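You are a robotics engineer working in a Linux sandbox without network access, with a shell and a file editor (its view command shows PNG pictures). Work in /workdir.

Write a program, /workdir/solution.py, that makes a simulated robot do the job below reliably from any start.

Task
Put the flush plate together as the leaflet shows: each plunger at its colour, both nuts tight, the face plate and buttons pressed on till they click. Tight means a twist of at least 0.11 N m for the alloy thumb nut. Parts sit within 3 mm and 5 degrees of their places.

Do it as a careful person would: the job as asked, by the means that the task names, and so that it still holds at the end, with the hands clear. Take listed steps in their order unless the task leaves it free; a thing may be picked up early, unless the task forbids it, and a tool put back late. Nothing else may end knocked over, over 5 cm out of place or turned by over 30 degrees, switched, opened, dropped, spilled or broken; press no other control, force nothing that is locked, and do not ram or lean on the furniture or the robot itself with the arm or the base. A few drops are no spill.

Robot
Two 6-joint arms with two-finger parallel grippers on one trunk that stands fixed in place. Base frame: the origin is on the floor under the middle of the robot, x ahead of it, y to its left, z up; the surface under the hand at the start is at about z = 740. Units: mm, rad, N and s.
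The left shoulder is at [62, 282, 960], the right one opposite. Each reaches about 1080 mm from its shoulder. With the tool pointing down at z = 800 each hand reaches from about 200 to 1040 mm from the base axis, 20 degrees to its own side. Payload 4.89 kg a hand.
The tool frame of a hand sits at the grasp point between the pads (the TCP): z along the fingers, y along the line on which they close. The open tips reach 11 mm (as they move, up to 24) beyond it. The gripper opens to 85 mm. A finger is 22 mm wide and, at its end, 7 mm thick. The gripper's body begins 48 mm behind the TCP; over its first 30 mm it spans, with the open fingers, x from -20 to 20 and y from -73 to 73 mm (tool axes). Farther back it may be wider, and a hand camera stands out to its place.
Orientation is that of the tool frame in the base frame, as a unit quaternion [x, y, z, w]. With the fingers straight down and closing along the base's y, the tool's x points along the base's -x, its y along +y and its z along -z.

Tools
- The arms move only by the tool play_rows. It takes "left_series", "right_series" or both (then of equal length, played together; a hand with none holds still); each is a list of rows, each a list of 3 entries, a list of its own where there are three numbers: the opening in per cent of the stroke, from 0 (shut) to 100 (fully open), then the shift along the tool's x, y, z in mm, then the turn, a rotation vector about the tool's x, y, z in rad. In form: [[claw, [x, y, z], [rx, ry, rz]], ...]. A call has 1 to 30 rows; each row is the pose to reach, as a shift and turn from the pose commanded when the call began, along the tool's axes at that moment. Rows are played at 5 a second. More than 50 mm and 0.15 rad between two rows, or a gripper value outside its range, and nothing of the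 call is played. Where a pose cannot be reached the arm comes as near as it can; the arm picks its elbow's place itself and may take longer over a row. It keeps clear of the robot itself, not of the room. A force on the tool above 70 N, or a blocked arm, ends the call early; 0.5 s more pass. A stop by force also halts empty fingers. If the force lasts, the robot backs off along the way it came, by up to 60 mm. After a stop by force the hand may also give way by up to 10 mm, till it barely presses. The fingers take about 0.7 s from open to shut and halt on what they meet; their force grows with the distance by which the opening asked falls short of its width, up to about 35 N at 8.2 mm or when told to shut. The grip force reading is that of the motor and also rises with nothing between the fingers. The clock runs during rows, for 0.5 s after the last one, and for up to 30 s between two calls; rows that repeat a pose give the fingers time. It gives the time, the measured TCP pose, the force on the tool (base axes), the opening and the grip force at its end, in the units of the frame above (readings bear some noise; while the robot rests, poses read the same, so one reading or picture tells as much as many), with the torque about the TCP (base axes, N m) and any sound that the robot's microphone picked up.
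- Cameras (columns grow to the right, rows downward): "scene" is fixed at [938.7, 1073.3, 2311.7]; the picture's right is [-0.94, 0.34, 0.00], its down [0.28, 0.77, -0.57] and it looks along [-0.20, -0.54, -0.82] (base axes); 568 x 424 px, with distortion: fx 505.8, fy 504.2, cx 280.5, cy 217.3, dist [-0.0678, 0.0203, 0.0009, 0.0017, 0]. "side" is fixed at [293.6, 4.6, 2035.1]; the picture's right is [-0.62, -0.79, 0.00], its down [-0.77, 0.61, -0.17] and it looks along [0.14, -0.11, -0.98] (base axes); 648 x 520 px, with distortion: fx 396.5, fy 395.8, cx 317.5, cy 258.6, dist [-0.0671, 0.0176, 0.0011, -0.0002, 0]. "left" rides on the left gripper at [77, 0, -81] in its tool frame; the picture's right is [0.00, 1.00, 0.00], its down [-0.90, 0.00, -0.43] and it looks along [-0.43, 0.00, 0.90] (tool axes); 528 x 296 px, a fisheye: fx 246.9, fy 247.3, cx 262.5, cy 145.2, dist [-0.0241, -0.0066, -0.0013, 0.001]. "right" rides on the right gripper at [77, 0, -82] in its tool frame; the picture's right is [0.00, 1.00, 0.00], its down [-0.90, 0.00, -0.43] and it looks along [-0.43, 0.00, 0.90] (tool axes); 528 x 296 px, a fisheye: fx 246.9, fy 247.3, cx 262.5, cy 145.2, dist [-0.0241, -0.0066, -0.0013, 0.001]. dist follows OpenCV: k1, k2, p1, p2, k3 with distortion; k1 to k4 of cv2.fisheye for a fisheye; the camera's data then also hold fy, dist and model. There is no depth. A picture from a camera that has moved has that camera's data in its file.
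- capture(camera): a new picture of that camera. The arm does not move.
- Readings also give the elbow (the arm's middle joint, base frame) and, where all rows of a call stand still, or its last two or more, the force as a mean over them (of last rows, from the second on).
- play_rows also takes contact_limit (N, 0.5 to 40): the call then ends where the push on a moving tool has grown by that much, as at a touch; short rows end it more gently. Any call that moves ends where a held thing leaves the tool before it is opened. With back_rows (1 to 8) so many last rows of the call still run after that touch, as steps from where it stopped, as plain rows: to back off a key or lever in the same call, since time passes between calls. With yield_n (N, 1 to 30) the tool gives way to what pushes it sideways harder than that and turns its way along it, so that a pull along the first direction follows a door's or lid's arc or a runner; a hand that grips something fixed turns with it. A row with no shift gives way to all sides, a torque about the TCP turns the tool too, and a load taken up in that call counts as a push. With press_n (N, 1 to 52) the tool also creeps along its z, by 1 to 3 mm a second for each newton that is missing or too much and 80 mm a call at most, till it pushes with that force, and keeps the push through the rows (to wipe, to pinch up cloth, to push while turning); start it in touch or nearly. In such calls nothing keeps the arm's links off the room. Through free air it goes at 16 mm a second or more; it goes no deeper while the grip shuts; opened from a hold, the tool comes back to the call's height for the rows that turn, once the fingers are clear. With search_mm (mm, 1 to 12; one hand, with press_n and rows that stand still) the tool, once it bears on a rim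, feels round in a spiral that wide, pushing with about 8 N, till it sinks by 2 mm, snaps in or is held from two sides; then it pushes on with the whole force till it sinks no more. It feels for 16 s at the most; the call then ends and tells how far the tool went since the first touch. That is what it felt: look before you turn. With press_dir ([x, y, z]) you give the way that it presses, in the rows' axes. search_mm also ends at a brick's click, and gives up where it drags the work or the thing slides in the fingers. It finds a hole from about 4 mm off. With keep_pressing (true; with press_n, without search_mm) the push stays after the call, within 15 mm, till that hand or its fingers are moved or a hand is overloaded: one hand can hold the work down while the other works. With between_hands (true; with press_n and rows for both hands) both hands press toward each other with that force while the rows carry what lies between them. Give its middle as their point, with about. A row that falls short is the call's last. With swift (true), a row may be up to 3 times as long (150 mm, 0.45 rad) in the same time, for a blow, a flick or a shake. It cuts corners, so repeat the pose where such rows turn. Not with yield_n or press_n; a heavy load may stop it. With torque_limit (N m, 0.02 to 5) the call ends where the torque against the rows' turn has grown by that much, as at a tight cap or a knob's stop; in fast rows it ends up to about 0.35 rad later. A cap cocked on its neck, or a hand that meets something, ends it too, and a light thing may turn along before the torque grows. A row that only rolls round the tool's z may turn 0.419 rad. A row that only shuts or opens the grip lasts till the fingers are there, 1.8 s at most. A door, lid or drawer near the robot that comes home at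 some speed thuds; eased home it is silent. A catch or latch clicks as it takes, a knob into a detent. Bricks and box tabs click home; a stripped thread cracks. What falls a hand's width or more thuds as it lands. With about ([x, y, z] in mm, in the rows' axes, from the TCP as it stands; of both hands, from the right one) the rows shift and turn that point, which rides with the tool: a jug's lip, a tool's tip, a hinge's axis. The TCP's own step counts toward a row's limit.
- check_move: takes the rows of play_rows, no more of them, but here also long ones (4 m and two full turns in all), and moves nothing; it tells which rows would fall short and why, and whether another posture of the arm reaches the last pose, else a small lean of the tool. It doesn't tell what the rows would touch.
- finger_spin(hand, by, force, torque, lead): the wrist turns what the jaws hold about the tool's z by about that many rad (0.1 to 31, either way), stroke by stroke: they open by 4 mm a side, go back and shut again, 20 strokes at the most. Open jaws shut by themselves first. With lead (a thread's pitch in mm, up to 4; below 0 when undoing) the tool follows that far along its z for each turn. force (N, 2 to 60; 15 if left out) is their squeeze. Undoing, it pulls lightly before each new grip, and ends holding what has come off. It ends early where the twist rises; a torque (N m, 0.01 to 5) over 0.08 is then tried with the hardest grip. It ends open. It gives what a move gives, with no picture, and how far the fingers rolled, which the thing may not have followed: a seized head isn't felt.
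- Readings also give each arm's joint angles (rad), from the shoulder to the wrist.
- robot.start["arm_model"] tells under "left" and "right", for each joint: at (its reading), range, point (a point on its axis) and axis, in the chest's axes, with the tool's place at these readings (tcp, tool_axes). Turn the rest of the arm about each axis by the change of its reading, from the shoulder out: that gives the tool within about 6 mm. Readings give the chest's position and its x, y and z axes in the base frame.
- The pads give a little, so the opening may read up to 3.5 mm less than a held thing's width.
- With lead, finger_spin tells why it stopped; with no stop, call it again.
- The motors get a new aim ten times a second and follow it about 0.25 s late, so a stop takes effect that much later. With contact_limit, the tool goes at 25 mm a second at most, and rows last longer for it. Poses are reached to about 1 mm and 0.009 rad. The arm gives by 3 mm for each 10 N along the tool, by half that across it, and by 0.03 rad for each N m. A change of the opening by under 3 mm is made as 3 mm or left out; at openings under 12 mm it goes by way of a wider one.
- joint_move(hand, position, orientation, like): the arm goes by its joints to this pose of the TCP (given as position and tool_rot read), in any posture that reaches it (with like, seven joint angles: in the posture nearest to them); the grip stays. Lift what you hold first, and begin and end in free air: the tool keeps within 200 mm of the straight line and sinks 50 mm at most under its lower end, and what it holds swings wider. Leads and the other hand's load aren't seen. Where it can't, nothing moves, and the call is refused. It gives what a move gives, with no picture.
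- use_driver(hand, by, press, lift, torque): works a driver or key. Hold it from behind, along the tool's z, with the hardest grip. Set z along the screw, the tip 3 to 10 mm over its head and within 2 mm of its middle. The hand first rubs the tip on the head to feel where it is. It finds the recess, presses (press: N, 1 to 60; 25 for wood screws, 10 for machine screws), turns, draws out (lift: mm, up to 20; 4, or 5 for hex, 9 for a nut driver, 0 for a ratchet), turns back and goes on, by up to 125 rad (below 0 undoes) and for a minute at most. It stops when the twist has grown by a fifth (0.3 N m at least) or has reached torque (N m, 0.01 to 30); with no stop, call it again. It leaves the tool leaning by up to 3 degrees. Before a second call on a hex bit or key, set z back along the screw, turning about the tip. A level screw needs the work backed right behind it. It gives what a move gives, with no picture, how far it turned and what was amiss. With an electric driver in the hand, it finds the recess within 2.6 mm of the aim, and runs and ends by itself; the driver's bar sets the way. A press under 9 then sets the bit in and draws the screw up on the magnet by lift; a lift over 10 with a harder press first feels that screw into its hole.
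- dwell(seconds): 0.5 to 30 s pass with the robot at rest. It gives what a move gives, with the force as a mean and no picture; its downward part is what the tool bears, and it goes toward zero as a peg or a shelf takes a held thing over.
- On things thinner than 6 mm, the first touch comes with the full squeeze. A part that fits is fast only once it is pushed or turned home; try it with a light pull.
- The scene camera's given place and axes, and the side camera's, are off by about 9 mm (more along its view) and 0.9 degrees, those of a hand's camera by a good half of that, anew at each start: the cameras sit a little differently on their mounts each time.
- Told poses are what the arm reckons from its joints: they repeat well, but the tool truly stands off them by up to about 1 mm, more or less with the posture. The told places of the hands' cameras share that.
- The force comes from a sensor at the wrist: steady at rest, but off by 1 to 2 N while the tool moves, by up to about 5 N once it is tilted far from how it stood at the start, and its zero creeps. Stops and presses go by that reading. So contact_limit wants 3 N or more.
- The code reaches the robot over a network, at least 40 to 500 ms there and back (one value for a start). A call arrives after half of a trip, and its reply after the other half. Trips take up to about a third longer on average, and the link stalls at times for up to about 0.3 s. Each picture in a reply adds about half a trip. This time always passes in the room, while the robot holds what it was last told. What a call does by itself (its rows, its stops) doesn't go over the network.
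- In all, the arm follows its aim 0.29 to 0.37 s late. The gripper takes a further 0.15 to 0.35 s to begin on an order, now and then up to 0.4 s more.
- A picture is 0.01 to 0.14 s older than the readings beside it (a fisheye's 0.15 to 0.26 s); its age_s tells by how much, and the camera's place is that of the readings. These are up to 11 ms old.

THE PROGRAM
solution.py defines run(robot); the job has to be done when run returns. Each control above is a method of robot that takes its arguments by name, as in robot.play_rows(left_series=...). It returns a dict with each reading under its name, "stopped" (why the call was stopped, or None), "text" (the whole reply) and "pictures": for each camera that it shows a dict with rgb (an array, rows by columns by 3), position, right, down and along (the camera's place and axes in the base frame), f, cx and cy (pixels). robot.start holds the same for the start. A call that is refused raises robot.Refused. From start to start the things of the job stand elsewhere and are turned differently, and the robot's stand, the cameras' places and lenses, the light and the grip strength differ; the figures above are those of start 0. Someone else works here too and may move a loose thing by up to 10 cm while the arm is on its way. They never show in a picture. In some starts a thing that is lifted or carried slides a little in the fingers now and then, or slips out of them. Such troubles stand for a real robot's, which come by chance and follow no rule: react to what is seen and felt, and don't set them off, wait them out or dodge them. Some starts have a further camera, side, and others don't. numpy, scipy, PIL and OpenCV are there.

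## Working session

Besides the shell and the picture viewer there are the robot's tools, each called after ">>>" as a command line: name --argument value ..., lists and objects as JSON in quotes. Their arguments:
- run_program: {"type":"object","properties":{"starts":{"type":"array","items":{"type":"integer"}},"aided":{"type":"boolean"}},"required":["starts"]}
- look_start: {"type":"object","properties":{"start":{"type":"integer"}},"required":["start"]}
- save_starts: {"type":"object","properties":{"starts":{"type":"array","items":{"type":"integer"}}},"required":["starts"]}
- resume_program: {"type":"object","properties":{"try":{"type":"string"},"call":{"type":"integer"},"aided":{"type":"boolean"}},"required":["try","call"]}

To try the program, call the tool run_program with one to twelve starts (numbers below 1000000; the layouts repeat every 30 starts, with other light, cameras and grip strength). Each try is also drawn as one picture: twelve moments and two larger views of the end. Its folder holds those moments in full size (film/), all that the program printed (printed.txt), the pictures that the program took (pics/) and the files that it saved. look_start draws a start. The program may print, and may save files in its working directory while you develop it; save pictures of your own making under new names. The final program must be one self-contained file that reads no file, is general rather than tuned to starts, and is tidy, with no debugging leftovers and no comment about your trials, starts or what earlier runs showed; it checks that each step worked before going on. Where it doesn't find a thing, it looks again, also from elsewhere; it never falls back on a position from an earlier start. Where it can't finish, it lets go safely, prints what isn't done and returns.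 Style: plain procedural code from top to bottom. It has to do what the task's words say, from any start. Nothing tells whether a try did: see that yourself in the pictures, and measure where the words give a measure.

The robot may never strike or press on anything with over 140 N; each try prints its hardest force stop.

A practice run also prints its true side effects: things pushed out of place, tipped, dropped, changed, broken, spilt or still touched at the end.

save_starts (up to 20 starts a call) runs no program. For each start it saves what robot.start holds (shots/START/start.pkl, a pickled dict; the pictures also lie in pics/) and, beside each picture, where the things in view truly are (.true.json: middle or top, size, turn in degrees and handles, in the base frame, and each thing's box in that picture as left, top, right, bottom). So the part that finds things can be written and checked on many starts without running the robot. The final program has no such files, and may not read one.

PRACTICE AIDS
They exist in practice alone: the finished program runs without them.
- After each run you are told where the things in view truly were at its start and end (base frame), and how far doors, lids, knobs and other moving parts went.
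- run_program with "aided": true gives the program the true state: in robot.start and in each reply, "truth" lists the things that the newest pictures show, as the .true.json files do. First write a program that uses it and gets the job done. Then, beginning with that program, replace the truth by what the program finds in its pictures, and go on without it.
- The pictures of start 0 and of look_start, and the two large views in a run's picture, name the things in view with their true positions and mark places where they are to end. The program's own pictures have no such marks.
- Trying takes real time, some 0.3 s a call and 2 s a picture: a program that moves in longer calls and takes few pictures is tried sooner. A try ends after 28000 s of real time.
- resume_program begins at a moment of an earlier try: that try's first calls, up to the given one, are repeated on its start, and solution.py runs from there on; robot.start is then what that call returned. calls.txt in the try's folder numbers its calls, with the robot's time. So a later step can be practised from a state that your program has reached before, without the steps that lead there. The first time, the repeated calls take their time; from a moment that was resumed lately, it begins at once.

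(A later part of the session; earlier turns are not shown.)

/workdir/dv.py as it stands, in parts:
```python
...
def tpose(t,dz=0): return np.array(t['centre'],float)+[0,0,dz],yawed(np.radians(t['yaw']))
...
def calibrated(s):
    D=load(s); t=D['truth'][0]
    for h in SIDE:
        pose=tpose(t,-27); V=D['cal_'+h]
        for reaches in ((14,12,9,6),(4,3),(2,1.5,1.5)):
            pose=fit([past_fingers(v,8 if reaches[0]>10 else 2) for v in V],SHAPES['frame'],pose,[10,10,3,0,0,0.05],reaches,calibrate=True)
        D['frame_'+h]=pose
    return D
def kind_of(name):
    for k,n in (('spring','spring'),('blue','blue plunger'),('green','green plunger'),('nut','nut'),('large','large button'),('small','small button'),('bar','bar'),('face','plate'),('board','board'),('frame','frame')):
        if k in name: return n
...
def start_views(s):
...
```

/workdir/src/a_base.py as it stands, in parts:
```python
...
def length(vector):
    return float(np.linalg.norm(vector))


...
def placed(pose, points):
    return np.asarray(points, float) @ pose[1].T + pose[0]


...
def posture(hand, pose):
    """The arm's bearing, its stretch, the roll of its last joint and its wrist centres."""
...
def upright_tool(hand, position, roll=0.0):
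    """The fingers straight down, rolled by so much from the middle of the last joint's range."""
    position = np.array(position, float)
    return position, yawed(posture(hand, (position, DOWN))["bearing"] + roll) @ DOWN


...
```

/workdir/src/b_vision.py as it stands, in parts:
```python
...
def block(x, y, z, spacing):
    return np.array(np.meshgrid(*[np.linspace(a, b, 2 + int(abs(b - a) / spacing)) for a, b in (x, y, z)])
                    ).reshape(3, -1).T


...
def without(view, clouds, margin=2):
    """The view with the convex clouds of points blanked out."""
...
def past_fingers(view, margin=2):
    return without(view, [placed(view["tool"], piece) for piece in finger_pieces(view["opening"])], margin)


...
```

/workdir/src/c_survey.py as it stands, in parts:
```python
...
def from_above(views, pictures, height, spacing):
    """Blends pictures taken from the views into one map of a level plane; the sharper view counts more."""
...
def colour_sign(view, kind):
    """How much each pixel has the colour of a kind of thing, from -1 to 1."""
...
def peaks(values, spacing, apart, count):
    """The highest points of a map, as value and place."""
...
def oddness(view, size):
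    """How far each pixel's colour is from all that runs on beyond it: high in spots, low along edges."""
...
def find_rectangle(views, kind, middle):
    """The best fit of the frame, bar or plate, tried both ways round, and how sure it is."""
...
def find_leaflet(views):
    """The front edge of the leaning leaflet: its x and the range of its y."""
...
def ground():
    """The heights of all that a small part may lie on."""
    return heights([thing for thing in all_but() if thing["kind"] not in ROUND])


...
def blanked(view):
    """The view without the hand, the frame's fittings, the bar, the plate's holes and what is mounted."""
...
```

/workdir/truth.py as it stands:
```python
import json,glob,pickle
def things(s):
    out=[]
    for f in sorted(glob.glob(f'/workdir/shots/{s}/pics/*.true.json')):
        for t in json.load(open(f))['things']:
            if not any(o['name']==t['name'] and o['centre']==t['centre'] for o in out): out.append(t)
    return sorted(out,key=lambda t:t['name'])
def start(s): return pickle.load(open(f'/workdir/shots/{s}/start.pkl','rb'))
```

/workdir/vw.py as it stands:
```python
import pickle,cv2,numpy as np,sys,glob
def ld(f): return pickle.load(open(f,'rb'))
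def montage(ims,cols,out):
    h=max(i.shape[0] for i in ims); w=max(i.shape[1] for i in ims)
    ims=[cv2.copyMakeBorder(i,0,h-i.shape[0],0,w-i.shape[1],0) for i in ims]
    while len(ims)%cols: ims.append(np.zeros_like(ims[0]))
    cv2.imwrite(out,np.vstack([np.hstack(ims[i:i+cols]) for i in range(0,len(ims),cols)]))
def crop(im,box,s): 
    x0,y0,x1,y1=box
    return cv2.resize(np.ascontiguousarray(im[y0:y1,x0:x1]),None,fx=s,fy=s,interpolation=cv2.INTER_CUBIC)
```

View /workdir/v/a.png

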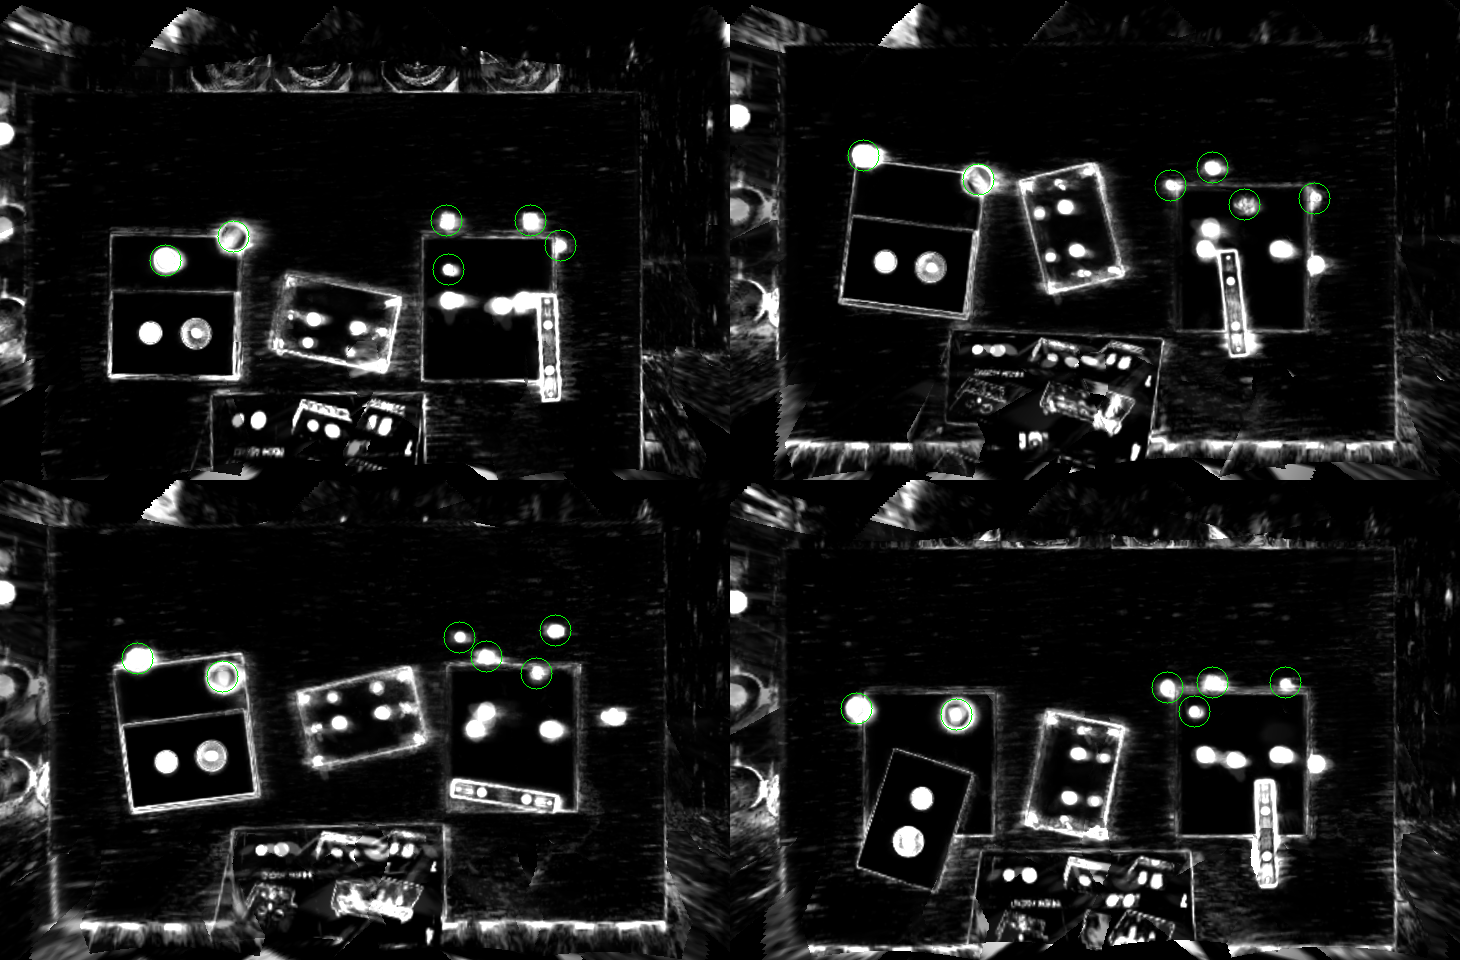

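```bash
cd /workdir && cat > t12.py <<'E'
from dv import *
def rim(half_x, half_y, bottom, top):
    return [block((-half_x, half_x), (side * (half_y - 3), side * (half_y + 1)), (bottom, top), 20) for side in (-1, 1)] + \
           [block((side * (half_x - 3), side * (half_x + 1)), (-half_y, half_y), (bottom, top), 20) for side in (-1, 1)]
ims=[]
for s in (61,63,69,76):
    D=calibrated(s)
    state.update(views={h:D['high_'+h] for h in SIDE},frame=D['frame_left'],mounted=[],leaflet=None)
    views = [past_fingers(view) for hand in SIDE for view in state["views"][hand]]
    things = state["things"] = []
    for kind, middle in (("plate", 13), ("bar", 11)):
        things.append({"kind": kind, "pose": find_rectangle(views, kind, middle)})
    state["leaflet"]=find_leaflet(views); floor=ground()
    ex=[placed(state['frame'],p) for p in rim(116,77,0,16)]+[placed(things[0]['pose'],p) for p in rim(122,82.5,-6,6)]
    views=[without(blanked(v),ex,2) for v in views]
    odd = from_above(views, [oddness(view, 14) for view in views], 16, 2.0)
    allowed = cv2.erode((floor[::2, ::2] < 70).astype(np.uint8), np.ones((15, 15), np.uint8))
    gold=from_above(views,[np.maximum(colour_sign(v,'bar'),0) for v in views],20,2.0)
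    for size,M in ((5,odd),(14,odd),(12,gold)):
        out=[]
        for value, place in peaks(cv2.GaussianBlur(M, (0, 0), size / 2) * allowed, 2.0, 18, 22 if size<10 else 12):
            t=min(D['truth'],key=lambda t:length(place-t['centre'][:2])); d=length(place-t['centre'][:2])
            out.append(f"{value:.2f} {kind_of(t['name']) if d<20 else place.astype(int)}")
        print(s,size,' | '.join(out))
    ims.append(np.clip(odd*900,0,255).astype(np.uint8)); ims.append(np.clip(gold*255,0,255).astype(np.uint8))
montage(ims,2,'v/a.png')
E
python3 t12.py
```

```text
61 5 0.30 small button | 0.30 green plunger | 0.30 [800 328] | 0.30 blue plunger | 0.29 [ 458 -720] | 0.27 spring | 0.27 spring | 0.27 nut | 0.25 nut | 0.23 [260 738] | 0.22 large button | 0.22 [ 666 -712] | 0.22 [ 262 -376] | 0.20 [ 896 -720] | 0.19 [ 688 -224] | 0.19 [ 656 -234] | 0.17 [1158  260] | 0.17 [1006   48] | 0.17 [374 182] | 0.17 [ 254 -686] | 0.16 [964 352] | 0.16 [1006 -114]
61 14 0.24 small button | 0.22 [804 324] | 0.22 [ 466 -720] | 0.20 green plunger | 0.17 spring | 0.16 large button | 0.16 spring | 0.15 [ 660 -720] | 0.14 [ 896 -720] | 0.13 nut | 0.13 [ 264 -376] | 0.12 [264 738]
61 12 0.16 [ 664 -232] | 0.09 small button | 0.02 [802 324] | 0.01 [1006 -204] | 0.00 [ 458 -714] | 0.00 [804 394] | 0.00 [ 600 -720] | 0.00 [960 402] | 0.00 [996 394] | 0.00 [976 344] | 0.00 [1006  -60] | 0.00 [1006  -96]
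63 5 0.30 small button | 0.30 [698 230] | 0.30 blue plunger | 0.30 [698 378] | 0.29 green plunger | 0.28 spring | 0.27 [ 810 -638] | 0.26 [ 420 -704] | 0.24 [888 322] | 0.23 [1088  362] | 0.23 nut | 0.22 [1090  254] | 0.22 nut | 0.22 large button | 0.22 [ 230 -356] | 0.22 [1092 -382] | 0.21 [1092 -462] | 0.20 [1092  526] | 0.20 [1090  444] | 0.20 [ 256 -384] | 0.20 [1088 -568] | 0.19 [ 548 -248]
63 14 0.25 small button | 0.23 [ 430 -720] | 0.20 [694 232] | 0.19 green plunger | 0.19 [698 382] | 0.19 blue plunger | 0.19 [ 808 -642] | 0.17 large button | 0.16 [ 262 -374] | 0.15 spring | 0.13 [ 618 -720] | 0.13 [1092  358]
63 12 0.34 small button | 0.11 [ 554 -194] | 0.05 [ 538 -242] | 0.02 [ 882 -182] | 0.00 [1020  242] | 0.00 [696 376] | 0.00 [ 414 -668] | 0.00 [704 228] | 0.00 [892 318] | 0.00 [ 552 -694] | 0.00 [882 -78] | 0.00 [882 -40]
69 5 0.30 [698 380] | 0.30 blue plunger | 0.30 [698 230] | 0.30 small button | 0.29 green plunger | 0.29 spring | 0.27 spring | 0.27 [ 412 -720] | 0.26 nut | 0.25 nut | 0.24 [ 802 -634] | 0.23 [1092 -536] | 0.23 [1090  530] | 0.23 [1090  440] | 0.23 [1094 -370] | 0.23 [1088  354] | 0.22 [1092 -460] | 0.22 [ 594 -240] | 0.22 [ 616 -276] | 0.22 [ 262 -412] | 0.22 [1090  252] | 0.21 [ 226 -382]
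69 14 0.23 small button | 0.23 [ 424 -720] | 0.21 [690 236] | 0.20 [700 382] | 0.20 blue plunger | 0.18 large button | 0.17 [ 804 -642] | 0.17 [ 258 -398] | 0.16 spring | 0.14 spring | 0.14 [1092 -542] | 0.13 [1096 -372]
69 12 0.20 large button | 0.20 small button | 0.01 [ 910 -156] | 0.01 [702 376] | 0.00 [702 228] | 0.00 [1046  288] | 0.00 [910  96] | 0.00 [812 304] | 0.00 [850 394] | 0.00 [822 372] | 0.00 [910 -48] | 0.00 [910 -16]
76 5 0.30 [748 378] | 0.30 [748 230] | 0.30 blue plunger | 0.29 small button | 0.28 green plunger | 0.28 [ 432 -710] | 0.27 large button | 0.26 nut | 0.26 spring | 0.25 spring | 0.25 nut | 0.25 [ 822 -632] | 0.21 [1138 -466] | 0.21 [ 244 -364] | 0.21 [962 -16] | 0.20 [1138  286] | 0.20 [1136  356] | 0.19 [310 256] | 0.19 [1138 -292] | 0.19 [1136 -556] | 0.19 [ 210 -360] | 0.18 [ 316 -210]
76 14 0.23 [ 442 -720] | 0.23 small button | 0.19 [750 382] | 0.19 blue plunger | 0.18 large button | 0.18 [750 232] | 0.18 [ 824 -642] | 0.17 green plunger | 0.17 spring | 0.15 spring | 0.14 [ 232 -364] | 0.14 [ 632 -720]
76 12 0.17 small button | 0.11 large button | 0.03 [1138  384] | 0.01 [ 962 -124] | 0.00 [754 374] | 0.00 [752 226] | 0.00 [980 376] | 0.00 [ 428 -698] | 0.00 [986 314] | 0.00 [962 132] | 0.00 [962 -14] | 0.00 [962  56]
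```

View /workdir/v/a.png

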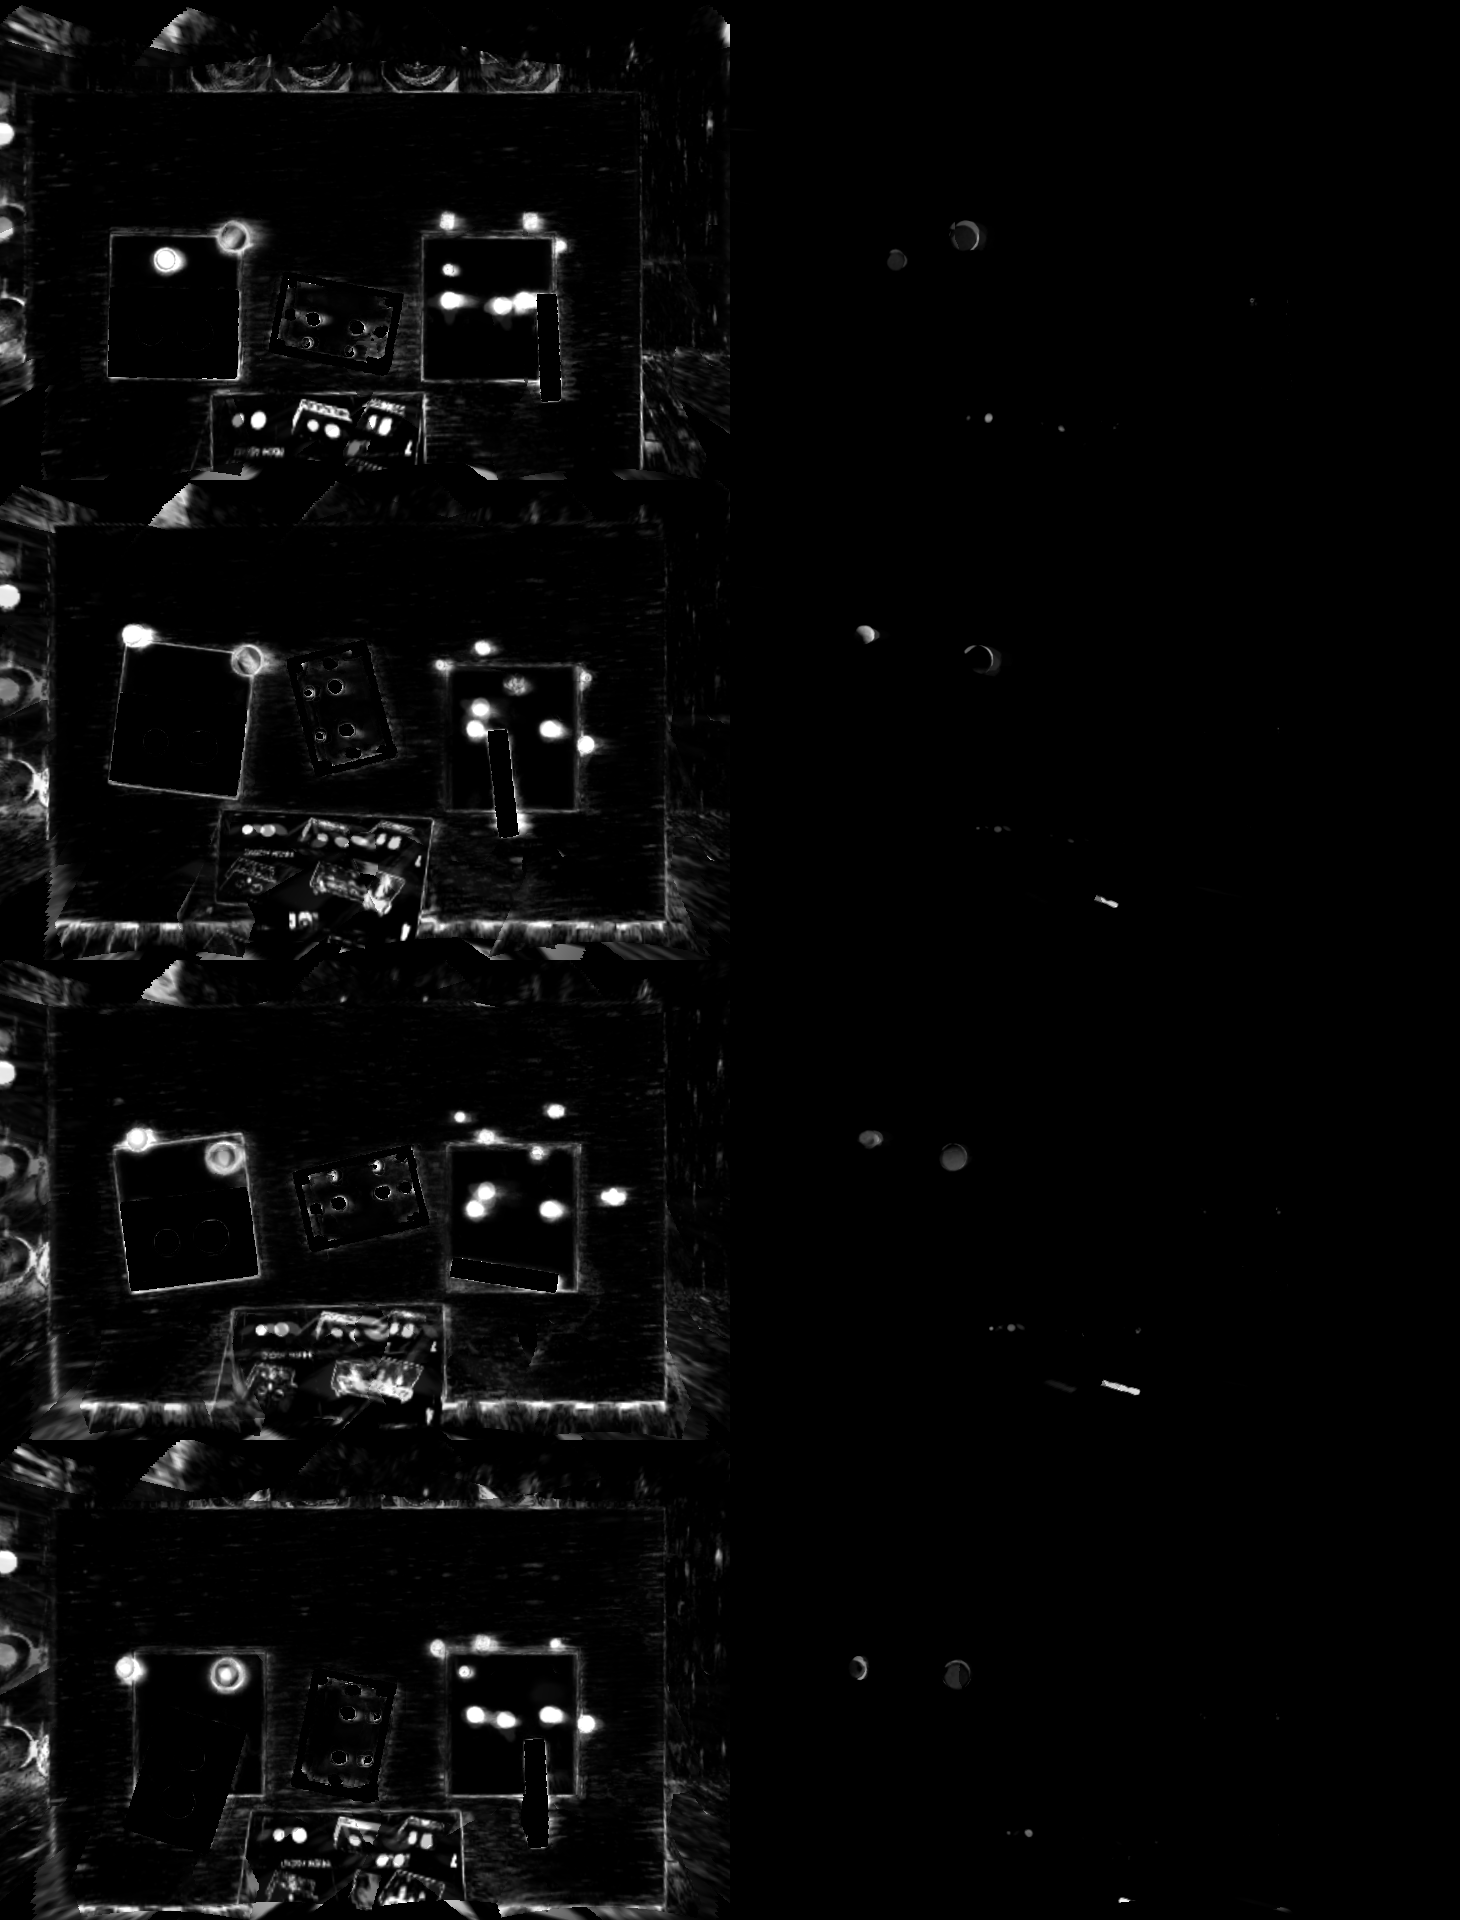

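```bash
cd /workdir && for f in 3 4 5 6 7 8; do echo "### explore$f"; cat explore$f.py; done; cat runs/008_start28/printed.txt | cut -c1-330 | head -70
```

```text
### explore3
C={}
def ori(h):
    return pose(h)[1]
def cm(h,p,R,n=None,hold=0,tag='',**kw):
    p0,R0=C[h]; p=np.array(p,float)
    d=R0.T@(p-p0); w=Rot.from_matrix(R0.T@R).as_rotvec()
    n=n or max(1,int(np.ceil(max(np.linalg.norm(d)/45,np.linalg.norm(w)/0.14))))
    rows=[[S['claw'][h],list(map(float,d*k/n)),list(map(float,w*k/n))] for k in range(1,n+1)]
    rows+=[rows[-1]]*hold
    r=keep(S['robot'].play_rows(**{h+'_series':rows},**kw)); C[h]=(p,R)
    pm,Rm=pose(h)
    print(tag,'step',np.round(p-p0,1),'n',n,'err',np.round(pm-p,2),np.round(Rot.from_matrix(Rm@R.T).as_rotvec()*1000,1),r['clock'],r[h+'_joint angles'])
    return r
def run(robot):
    init(robot); S['truth']=robot.start['truth']
    h='left'; C[h]=pose(h); rng=np.random.default_rng(0)
    c=np.array([720,0,880.])
    cm(h,c,DOWN)
    for i in range(8): cm(h,c+rng.uniform(-30,30,3),rz(rng.uniform(-.2,.2))@DOWN,hold=i%2*3,tag='big')
    for i in range(3):
        cm(h,c+rng.uniform(-30,30,3),DOWN,tag='away'); cm(h,c,DOWN,tag='back')
    for i in range(1,9): cm(h,c+[0.25*i,0,0],DOWN,tag='x')
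    for i in range(1,9): cm(h,c+[2,0.25*i,0],DOWN,tag='y')
    for i in range(1,7): cm(h,c+[2,2,-1*i],DOWN,tag='z')
    for i in range(1,7): cm(h,c+[2,2,-6],rz(0.004*i)@DOWN,tag='yaw')
    for i in range(1,7): cm(h,c+[2,2,-6-3*i],rz(0.024+0.004*i)@DOWN,tag='yaw+z')
    for i in range(1,5): cm(h,c+[2,2,-24-8*i],DOWN,n=8,tag='slow',contact_limit=4)
    move(h,[650,250,950],DOWN)
    for nm in ['green plunger','retaining bar','return spring','thumb nut']:
        t=T(nm)[-1]; c=np.array(t['centre'])
        for i,(yw,tl,d) in enumerate([(0,10,170),(0,55,140),(90,55,140),(90,25,160),(-90,25,160),(-90,55,140)]):
            p,R=campose(c,d+(40 if 'bar' in nm else 0),np.radians(yw),np.radians(tl))
            move(h,p,R,hold=2); snap(h,nm.replace(' ','_')+f'{i}')
        move(h,c+[0,0,130],DOWN)
    move(h,[600,300,1000],DOWN); h='right'
    for nm in ['face plate','large flush','small flush']:
        t=T(nm)[-1]; c=np.array(t['centre'])
        for i,(yw,tl,d) in enumerate([(0,10,170),(0,55,140),(90,55,140),(90,25,160),(-90,25,160),(-90,55,140)]):
            p,R=campose(c,d+(60 if 'face' in nm else 0),np.radians(yw),np.radians(tl))
            move(h,p,R,hold=2); snap(h,nm.replace(' ','_')+f'{i}')
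        move(h,c+[0,0,130],DOWN)
### explore4
YAW=2.8455
def FP(h,x,y,z): return np.array([756.2,-58.8,739.5] if h=='left' else [756.64,-59.37,739.8])+rz(YAW)@[x,y,z]
RF=rz(YAW-np.pi)@DOWN
def pick(h,c,z,R,wopen,wshut,tag):
    go(h,[c[0],c[1],z+70],R,w=wopen)
    go(h,[c[0],c[1],z+15]); go(h,[c[0],c[1],z],step=5,contact_limit=5)
    go(h,w=wshut,hold=1,tag=tag+' grip'); tr(h,[tag],tag+'_grip')
    go(h,[c[0],c[1],870],tag='lift')
def run_old(robot):
    init(robot); h='left'
    for i,(c,zb,sx) in enumerate([((502,371),740,-1),((625,290),749,1)]):
        pick(h,c,zb+10+23.3,DOWN,45,0 if i else 22,'spring')
        go(h,FP(h,45*sx,0,130),RF); go(h,FP(h,45*sx,0,6+33.3+25),hold=1); tr(h,['spring'],f'spring{i}_over')
        go(h,FP(h,45*sx,0,6+33.3-3),step=3,contact_limit=4,tag='down')
        go(h,w=38,hold=1,tag='open'); go(h,FP(h,45*sx,0,130)); tr(h,['spring','frame'],f'spring{i}_done')
    for i,(c,zb,sx) in enumerate([((725,382),749,-1),((724.5,233),749,1)]):
        pick(h,c,zb+27+24.2,DOWN,32,0,'plunger')
        go(h,FP(h,45*sx,0,130),RF); go(h,FP(h,45*sx,0,51.2+38),hold=1); tr(h,['plunger'],f'plunger{i}_over')
        go(h,FP(h,45*sx,0,51.2+11-3),step=3,contact_limit=4,tag='down')
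        go(h,w=26,hold=1,tag='open'); go(h,FP(h,45*sx,0,130)); tr(h,['plunger','spring','frame'],f'plunger{i}_done')
    pick(h,(866.6,271),749+1.5+23.1,rz(-1.13)@DOWN,50,0,'bar')
    go(h,FP(h,0,0,130),RF); go(h,FP(h,0,0,24.6+63),hold=1); tr(h,['bar'],'bar_over')
    go(h,FP(h,0,0,24.6+35-3),step=3,contact_limit=5,tag='down')
    go(h,w=44,hold=1,tag='open'); go(h,FP(h,0,0,130)); tr(h,['plunger','bar','frame'],'bar_done')
    for i,(c,zb,sx) in enumerate([((658,360),749,-1),((615.5,186.4),749,1)]):
        pick(h,c,zb+2.5+24,DOWN,36,0,'nut')
        go(h,FP(h,92*sx,0,130),RF); go(h,FP(h,92*sx,0,26.5+62),hold=1); tr(h,['nut'],f'nut{i}_over')
        go(h,FP(h,92*sx,0,26.5+43),step=2,contact_limit=4,tag='down'); tr(h,['nut'],f'nut{i}_on')
        for k in range(4):
            r=keep(robot.finger_spin(hand=h,by=31 if k else 6.3,force=20,torque=0.16,lead=0.8)); brief(r,h,'spin')
            tr(h,['nut','frame'],f'nut{i}_spin{k}')
            if r['stopped']: break
        C[h]=pose(h); S['claw'][h]=r[h+'_width']/0.85
        go(h,FP(h,92*sx,0,130)); tr(h,['nut','frame'],f'nut{i}_done')
    go(h,[600,300,1000],DOWN)
### explore5
def run(robot):
    init(robot); h='left'; S['claw'][h]=0
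    i=0; sx=1
    go(h,FP(h,92*sx,0,130),RF,tag='at'); go(h,FP(h,92*sx,0,26.5+62),hold=1,tag='over'); tr(h,['nut'],f'nut{i}_over')
    go(h,FP(h,92*sx,0,26.5+43),step=2,contact_limit=4,tag='down'); tr(h,['nut'],f'nut{i}_on')
    for k in range(5):
        r=keep(robot.finger_spin(hand=h,by=31 if k else 6.3,force=20,torque=0.16,lead=0.8)); brief(r,h,'spin')
        print(r['left_tool_rot'],r['left_joint angles'])
        tr(h,['nut','frame'],f'nut{i}_spin{k}')
        if r['stopped'] or 'stopped' in r['text']: break
    C[h]=pose(h); S['claw'][h]=r[h+'_width']/0.85
    go(h,FP(h,92*sx,0,130),tag='up'); tr(h,['nut','frame'],f'nut{i}_done')
### explore6
YAW=2.8455
def FP(h,x,y,z): return np.array([756.2,-58.8,739.5] if h=='left' else [756.64,-59.37,739.8])+rz(YAW)@[x,y,z]
RF=rz(YAW-np.pi)@DOWN
def pick(h,c,z,R,wopen,wshut,tag):
    go(h,[c[0],c[1],z+70],R,w=wopen)
    go(h,[c[0],c[1],z+15],hold=1); tr(h,[tag],tag+'_pre'); go(h,[c[0],c[1],z],step=5,contact_limit=5)
    go(h,w=wshut,hold=1,tag=tag+' grip'); tr(h,[tag],tag+'_grip')
    go(h,[c[0],c[1],870],tag='lift'); tr(h,[tag],tag+'_lift')
def run(robot):
    init(robot); h='left'; S['claw'][h]=40
    sx=-1
    pick(h,(615.5,186.4),749+2.5+24,DOWN,36,0,'nut')
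    go(h,FP(h,92*sx,0,130),RF); go(h,FP(h,92*sx,0,26.5+62),hold=1); tr(h,['nut'],f'nut_over')
    go(h,FP(h,92*sx,0,26.5+43),step=2,contact_limit=4,tag='down')
    for k in range(5):
        r=keep(robot.finger_spin(hand=h,by=31,force=20,torque=0.16,lead=0.8)); brief(r,h,'spin')
        if r['stopped'] or 'stopped' in r['text']: break
    C[h]=pose(h); S['claw'][h]=r[h+'_width']/0.85
    go(h,FP(h,92*sx,0,130)); tr(h,['nut','frame'],f'nut_done')
    go(h,[500,400,1000],DOWN)
    h='right'; S['claw'][h]=100
    yp=np.radians(-84); c=np.array([793,-347])+4.45*np.array([np.cos(yp),np.sin(yp)])
    pick(h,c,749+2+21.5,rz(yp+np.pi/2)@DOWN,52,0,'face')
    RP=rz(YAW-1.5*np.pi)@DOWN
    go(h,FP(h,4.45,0,130),RP); go(h,FP(h,4.45,0,23.5+65),hold=1); tr(h,['face'],'plate_over')
    go(h,FP(h,4.45,0,23.5+45),step=2,contact_limit=4,tag='down'); tr(h,['face','frame'],'plate_on')
    for k in range(8):
        r=go(h,C[h][0]-[0,0,1.5],hold=2,tag='press')
        if abs(r[h+'_ft_force'][2])>32: break
    tr(h,['face','frame'],'plate_pressed')
    go(h,w=51,hold=1,tag='open'); go(h,FP(h,4.45,0,130)); tr(h,['face','frame'],'plate_done')
### explore7
YAW=np.radians(159.9)
def FP(h,x,y,z): return np.array([757.3,-64.5,739.8])+rz(YAW)@[x,y,z]
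def pick(h,c,z,R,wopen,wshut,tag):
    go(h,[c[0],c[1],z+110],R,w=wopen)
    go(h,[c[0],c[1],z+15],hold=1); go(h,[c[0],c[1],z],step=5,contact_limit=5)
    go(h,w=wshut,hold=1,tag=tag+' grip'); tr(h,[tag],tag+'_grip')
    go(h,[c[0],c[1],880])
def run(robot):
    init(robot); h='right'; S['claw'][h]=0
    RP=rz(YAW-1.5*np.pi)@DOWN
    go(h,FP(h,3.9,0,130),RP); go(h,FP(h,3.9,0,23.5+65),hold=1); tr(h,['face'],'plate_over')
    go(h,FP(h,3.9,0,23.5+45),step=2,contact_limit=4,tag='down'); tr(h,['face','frame'],'plate_on')
    for k in range(10):
        r=go(h,C[h][0]-[0,0,2.5],hold=2,tag='press')
        if abs(r[h+'_ft_force'][2])>32: break
    tr(h,['face','frame'],'plate_pressed')
    go(h,C[h][0]+[0,0,2.5*(k+1)],tag='relax')
    go(h,w=46,hold=1,tag='open'); go(h,FP(h,3.9,0,130)); tr(h,['face','frame'],'plate_done')
    RB=rz(YAW-np.pi)@DOWN
    for nm,c,zb,sx,d in (('large',(556,-193),740,-1,58),('small',(640,-471),749,1,42)):
        dz=10+tip(d)
        pick(h,c,zb+dz,DOWN,d+16,0,nm)
        go(h,FP(h,45*sx,0,140),RB); go(h,FP(h,45*sx,0,dz+72),hold=1); tr(h,[nm],nm+'_over')
        go(h,FP(h,45*sx,0,dz+45),step=2,contact_limit=4,tag='down'); tr(h,[nm,'plunger'],nm+'_on')
        go(h,w=d+10,hold=1,tag='open'); go(h,FP(h,45*sx,0,115)); go(h,w=0,hold=1); tr(h,[nm,'plunger'],nm+'_free')
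        go(h,FP(h,45*sx,0,24+60),step=2,contact_limit=4,tag='touch')
        for k in range(12):
            r=go(h,C[h][0]-[0,0,2.5],hold=2,tag='press')
            if abs(r[h+'_ft_force'][2])>32: break
        tr(h,[nm,'plunger','face'],nm+'_pressed')
        go(h,FP(h,45*sx,0,140)); tr(h,[nm,'plunger','face'],nm+'_done')
### explore8
YAW=np.radians(159.9)
def FP(h,x,y,z): return np.array([757.3,-64.5,739.8])+rz(YAW)@[x,y,z]
def run(robot):
    init(robot); h='right'; S['claw'][h]=100
    R=rz(YAW-1.5*np.pi)@DOWN
    c=(843.4,-57.2); z=744+3+24
    go(h,[c[0],c[1],880],R,w=29); go(h,[c[0],c[1],z+50],hold=1); tr(h,['nut'],'pre')
    go(h,[c[0],c[1],z],step=5,contact_limit=4,tag='down'); go(h,w=0,hold=1,tag='grip'); tr(h,['nut'],'grip')
    go(h,[c[0],c[1],860]); RB=rz(YAW-np.pi)@DOWN
    go(h,FP(h,-92,0,120),RB); go(h,FP(h,-92,0,27+62),hold=1); tr(h,['nut','frame'],'over')
    go(h,FP(h,-92,0,27+43),step=2,contact_limit=4,tag='down'); tr(h,['nut'],'on')
    for k in range(2):
        r=keep(robot.finger_spin(hand=h,by=9,force=20,torque=0.16,lead=0.8)); brief(r,h,'spin'); tr(h,['nut','frame'],f'spin{k}')
        if r['stopped'] or 'stopped' in r['text']: break
    C[h]=pose(h); S['claw'][h]=r[h+'_width']/0.85
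    go(h,C[h][0]+[0,0,60]); tr(h,['nut','frame'],'done')
    go(h,FP(h,100,-62,130),RB,w=28); go(h,FP(h,100,-62,24+40),step=5,contact_limit=4,tag='post'); go(h,w=0,hold=1,tag='grip')
    go(h,C[h][0]+[-90,0,0],step=10,tag='drag'); go(h,w=28,hold=1); go(h,C[h][0]+[0,0,90]); tr(h,['frame','bar'],'dragged')
at t 107.4 [669.0, -31.1, 869.0] F [-0.2, -0.2, 0.5] T [0.03, -0.01, 0.01] w 20.0 g 40.3 []
over t 109.4 [668.9, -32.0, 828.2] F [-0.3, 0.1, -0.2] T [0.01, -0.04, 0.01] w 20.0 g 40.9 []
    nut0_over [('alloy thumb nut', [668.0, -32.0, 807.0], -34.0, 0), ('alloy thumb nut', [616.0, 186.0, 754.0], -45.0, 0)]
down t 112.3 [669.2, -32.3, 813.8] F [-0.2, -0.5, 0.9] T [0.07, -0.03, 0.02] w 20.0 g 40.8 ["stopped in row 10 (left hand): the force on the tool changed by as much as was asked; the commanded pose now lies on the row's line, as far along as the tool got"]
    nut0_on [('alloy thumb nut', [668.0, -32.0, 793.0], -34.0, 0), ('alloy thumb nut', [616.0, 186.0, 754.0], -45.0, 0)]
spin t 140.6 [669.6, -31.6, 813.4] F [-0.3, 0.5, 0.4] T [-0.07, -0.05, 0.0] w 29.6 g 0.0 ['fingers rolled: 6.301', 'strokes: 4']
[0.151, 0.988, -0.001, 0.006] [0.461, 0.806, 0.0, 1.3, 2.121, 1.573, 0.157]
    nut0_spin0 [('mounting frame', [757.0, -59.0, 767.0], 163.0, 0), ('alloy thumb nut', [669.0, -32.0, 792.0], -34.0, 0), ('alloy thumb nut', [616.0, 186.0, 754.0], -45.0, 0)]
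spin t 204.5 [667.5, -30.3, 811.6] F [-0.4, 0.0, 0.2] T [0.01, -0.05, 0.01] w 29.6 g 0.1 ['fingers rolled: 18.5', 'strokes: 7']
[1.0, 0.017, -0.003, 0.008] [0.454, 0.806, 0.0, 1.304, 2.11, 1.553, -2.655]
    nut0_spin1 [('mounting frame', [756.0, -58.0, 767.0], 163.0, 0), ('alloy thumb nut', [669.0, -31.0, 790.0], -14.0, 0), ('alloy thumb nut', [616.0, 186.0, 754.0], -45.0, 0)]
spin t 271.5 [668.5, -30.2, 810.7] F [-0.6, -0.4, 0.1] T [0.06, -0.07, 0.01] w 30.0 g 0.1 ['fingers rolled: 12.968', 'strokes: 7', 'stopped: the twist at the wrist rose to the torque asked for']
[0.382, 0.924, -0.014, 0.005] [0.45, 0.803, 0.0, 1.312, 2.126, 1.545, -0.333]
    nut0_spin2 [('mounting frame', [756.0, -58.0, 767.0], 163.0, 0), ('alloy thumb nut', [668.0, -31.0, 788.0], -45.0, 0), ('alloy thumb nut', [616.0, 186.0, 754.0], -45.0, 0)]
up t 272.9 [668.1, -32.1, 869.5] F [-0.2, 0.0, -0.8] T [0.01, -0.02, 0.0] w 30.0 g 0.0 []
    nut0_done [('mounting frame', [756.0, -58.0, 767.0], 163.0, 0), ('alloy thumb nut', [668.0, -31.0, 788.0], -45.0, 0), ('alloy thumb nut', [616.0, 186.0, 754.0], -45.0, 0)]
```

```bash
cd /workdir && cat > t13.py <<'E'
from dv import *
for s in range(30):
    start_views(s); T=TR.things(s); f=[t for t in T if 'frame' in t['name']][0]; F=tpose(f,-27)
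    def ok(h,F,xs,z,spare=10): return all(posture(h,upright_tool(h,placed(F,[x,0,z])))['stretch']<816-spare for x in xs)
    def need(test):
        for d in range(0,200,2):
            for a in np.arange(0,2*np.pi,np.pi/12):
                v=d*np.array([np.cos(a),np.sin(a),0])
                if test((F[0]+v,F[1])): return d,round(np.degrees(a))
    A=need(lambda G: ok('left',G,(-92,92),95) and ok('right',G,(-45,45),105))
    B=need(lambda G: all(any(ok(h,G,(x,),95) for h in SIDE) for x in (-92,92)) and ok('left',G,(-45,45),100) and ok('right',G,(-45,45),105))
    C=need(lambda G: all(any(ok(h,G,(x,),95) for h in SIDE) for x in (-92,92,-45,45,0)))
    bar=[t for t in T if 'bar' in t['name']][0]; pl=[t for t in T if 'face' in t['name']][0]
    print(s,f['centre'],f['yaw'],A,B,C,'bar',round(posture('left',upright_tool('left',np.array(bar['centre'])+[0,0,20]))['stretch']),'plate',round(posture('right',upright_tool('right',np.array(pl['centre'])+[0,0,20]))['stretch']), round(posture('right',upright_tool('right',np.array(pl['centre'])+[0,0,100]))['stretch']))
E
python3 t13.py
```

```text
0 [755.0, 99.0, 767.0] -149.0 (8, 195) (8, 195) (0, 0) bar 645 plate 680 691
1 [846.0, -50.0, 767.0] 79.0 (46, 135) (26, 150) (0, 0) bar 726 plate 697 708
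2 [710.0, 0.0, 767.0] -172.0 (0, 0) (0, 0) (0, 0) bar 686 plate 648 660
3 [656.0, -39.0, 767.0] 15.0 (0, 0) (0, 0) (0, 0) bar 649 plate 560 574
4 [712.0, -1.0, 767.0] 76.0 (0, 0) (0, 0) (0, 0) bar 629 plate 592 605
5 [687.0, 50.0, 767.0] -2.0 (0, 0) (0, 0) (0, 0) bar 649 plate 596 609
6 [702.0, -53.0, 767.0] 173.0 (0, 0) (0, 0) (0, 0) bar 476 plate 572 586
7 [700.0, 110.0, 767.0] 136.0 (0, 0) (0, 0) (0, 0) bar 662 plate 665 677
8 [608.0, 142.0, 767.0] -14.0 (0, 0) (0, 0) (0, 0) bar 522 plate 518 533
9 [675.0, 0.0, 767.0] -77.0 (0, 0) (0, 0) (0, 0) bar 673 plate 590 603
10 [756.0, 43.0, 767.0] 113.0 (0, 0) (0, 0) (0, 0) bar 734 plate 709 720
11 [867.0, 95.0, 767.0] -80.0 (72, 210) (72, 210) (16, 135) bar 762 plate 772 782
12 [613.0, 116.0, 767.0] 156.0 (0, 0) (0, 0) (0, 0) bar 556 plate 559 573
13 [606.0, 143.0, 767.0] -54.0 (0, 0) (0, 0) (0, 0) bar 591 plate 493 509
14 [613.0, 25.0, 767.0] 95.0 (0, 0) (0, 0) (0, 0) bar 475 plate 561 575
15 [658.0, 48.0, 767.0] -55.0 (0, 0) (0, 0) (0, 0) bar 688 plate 623 636
16 [790.0, -34.0, 767.0] 169.0 (40, 150) (0, 0) (0, 0) bar 739 plate 711 722
17 [662.0, -134.0, 767.0] -168.0 (0, 0) (0, 0) (0, 0) bar 620 plate 489 505
18 [678.0, 129.0, 767.0] 67.0 (0, 0) (0, 0) (0, 0) bar 614 plate 628 640
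19 [696.0, 0.0, 767.0] -95.0 (0, 0) (0, 0) (0, 0) bar 652 plate 542 556
20 [706.0, 109.0, 767.0] -12.0 (0, 0) (0, 0) (0, 0) bar 719 plate 615 627
21 [703.0, 91.0, 767.0] 95.0 (0, 0) (0, 0) (0, 0) bar 737 plate 591 604
22 [618.0, -21.0, 767.0] 148.0 (0, 0) (0, 0) (0, 0) bar 551 plate 550 564
23 [746.0, 30.0, 767.0] 83.0 (0, 0) (0, 0) (0, 0) bar 695 plate 699 710
24 [786.0, 43.0, 767.0] 51.0 (0, 0) (0, 0) (0, 0) bar 796 plate 684 695
25 [740.0, -49.0, 767.0] 172.0 (4, 90) (0, 0) (0, 0) bar 591 plate 587 600
26 [708.0, 127.0, 767.0] 79.0 (0, 0) (0, 0) (0, 0) bar 722 plate 702 713
27 [701.0, -68.0, 767.0] -140.0 (0, 0) (0, 0) (0, 0) bar 665 plate 553 567
28 [756.0, -59.0, 767.0] 163.0 (26, 150) (0, 0) (0, 0) bar 712 plate 627 639
29 [813.0, 137.0, 767.0] -166.0 (74, 210) (74, 210) (0, 0) bar 814 plate 715 726
```

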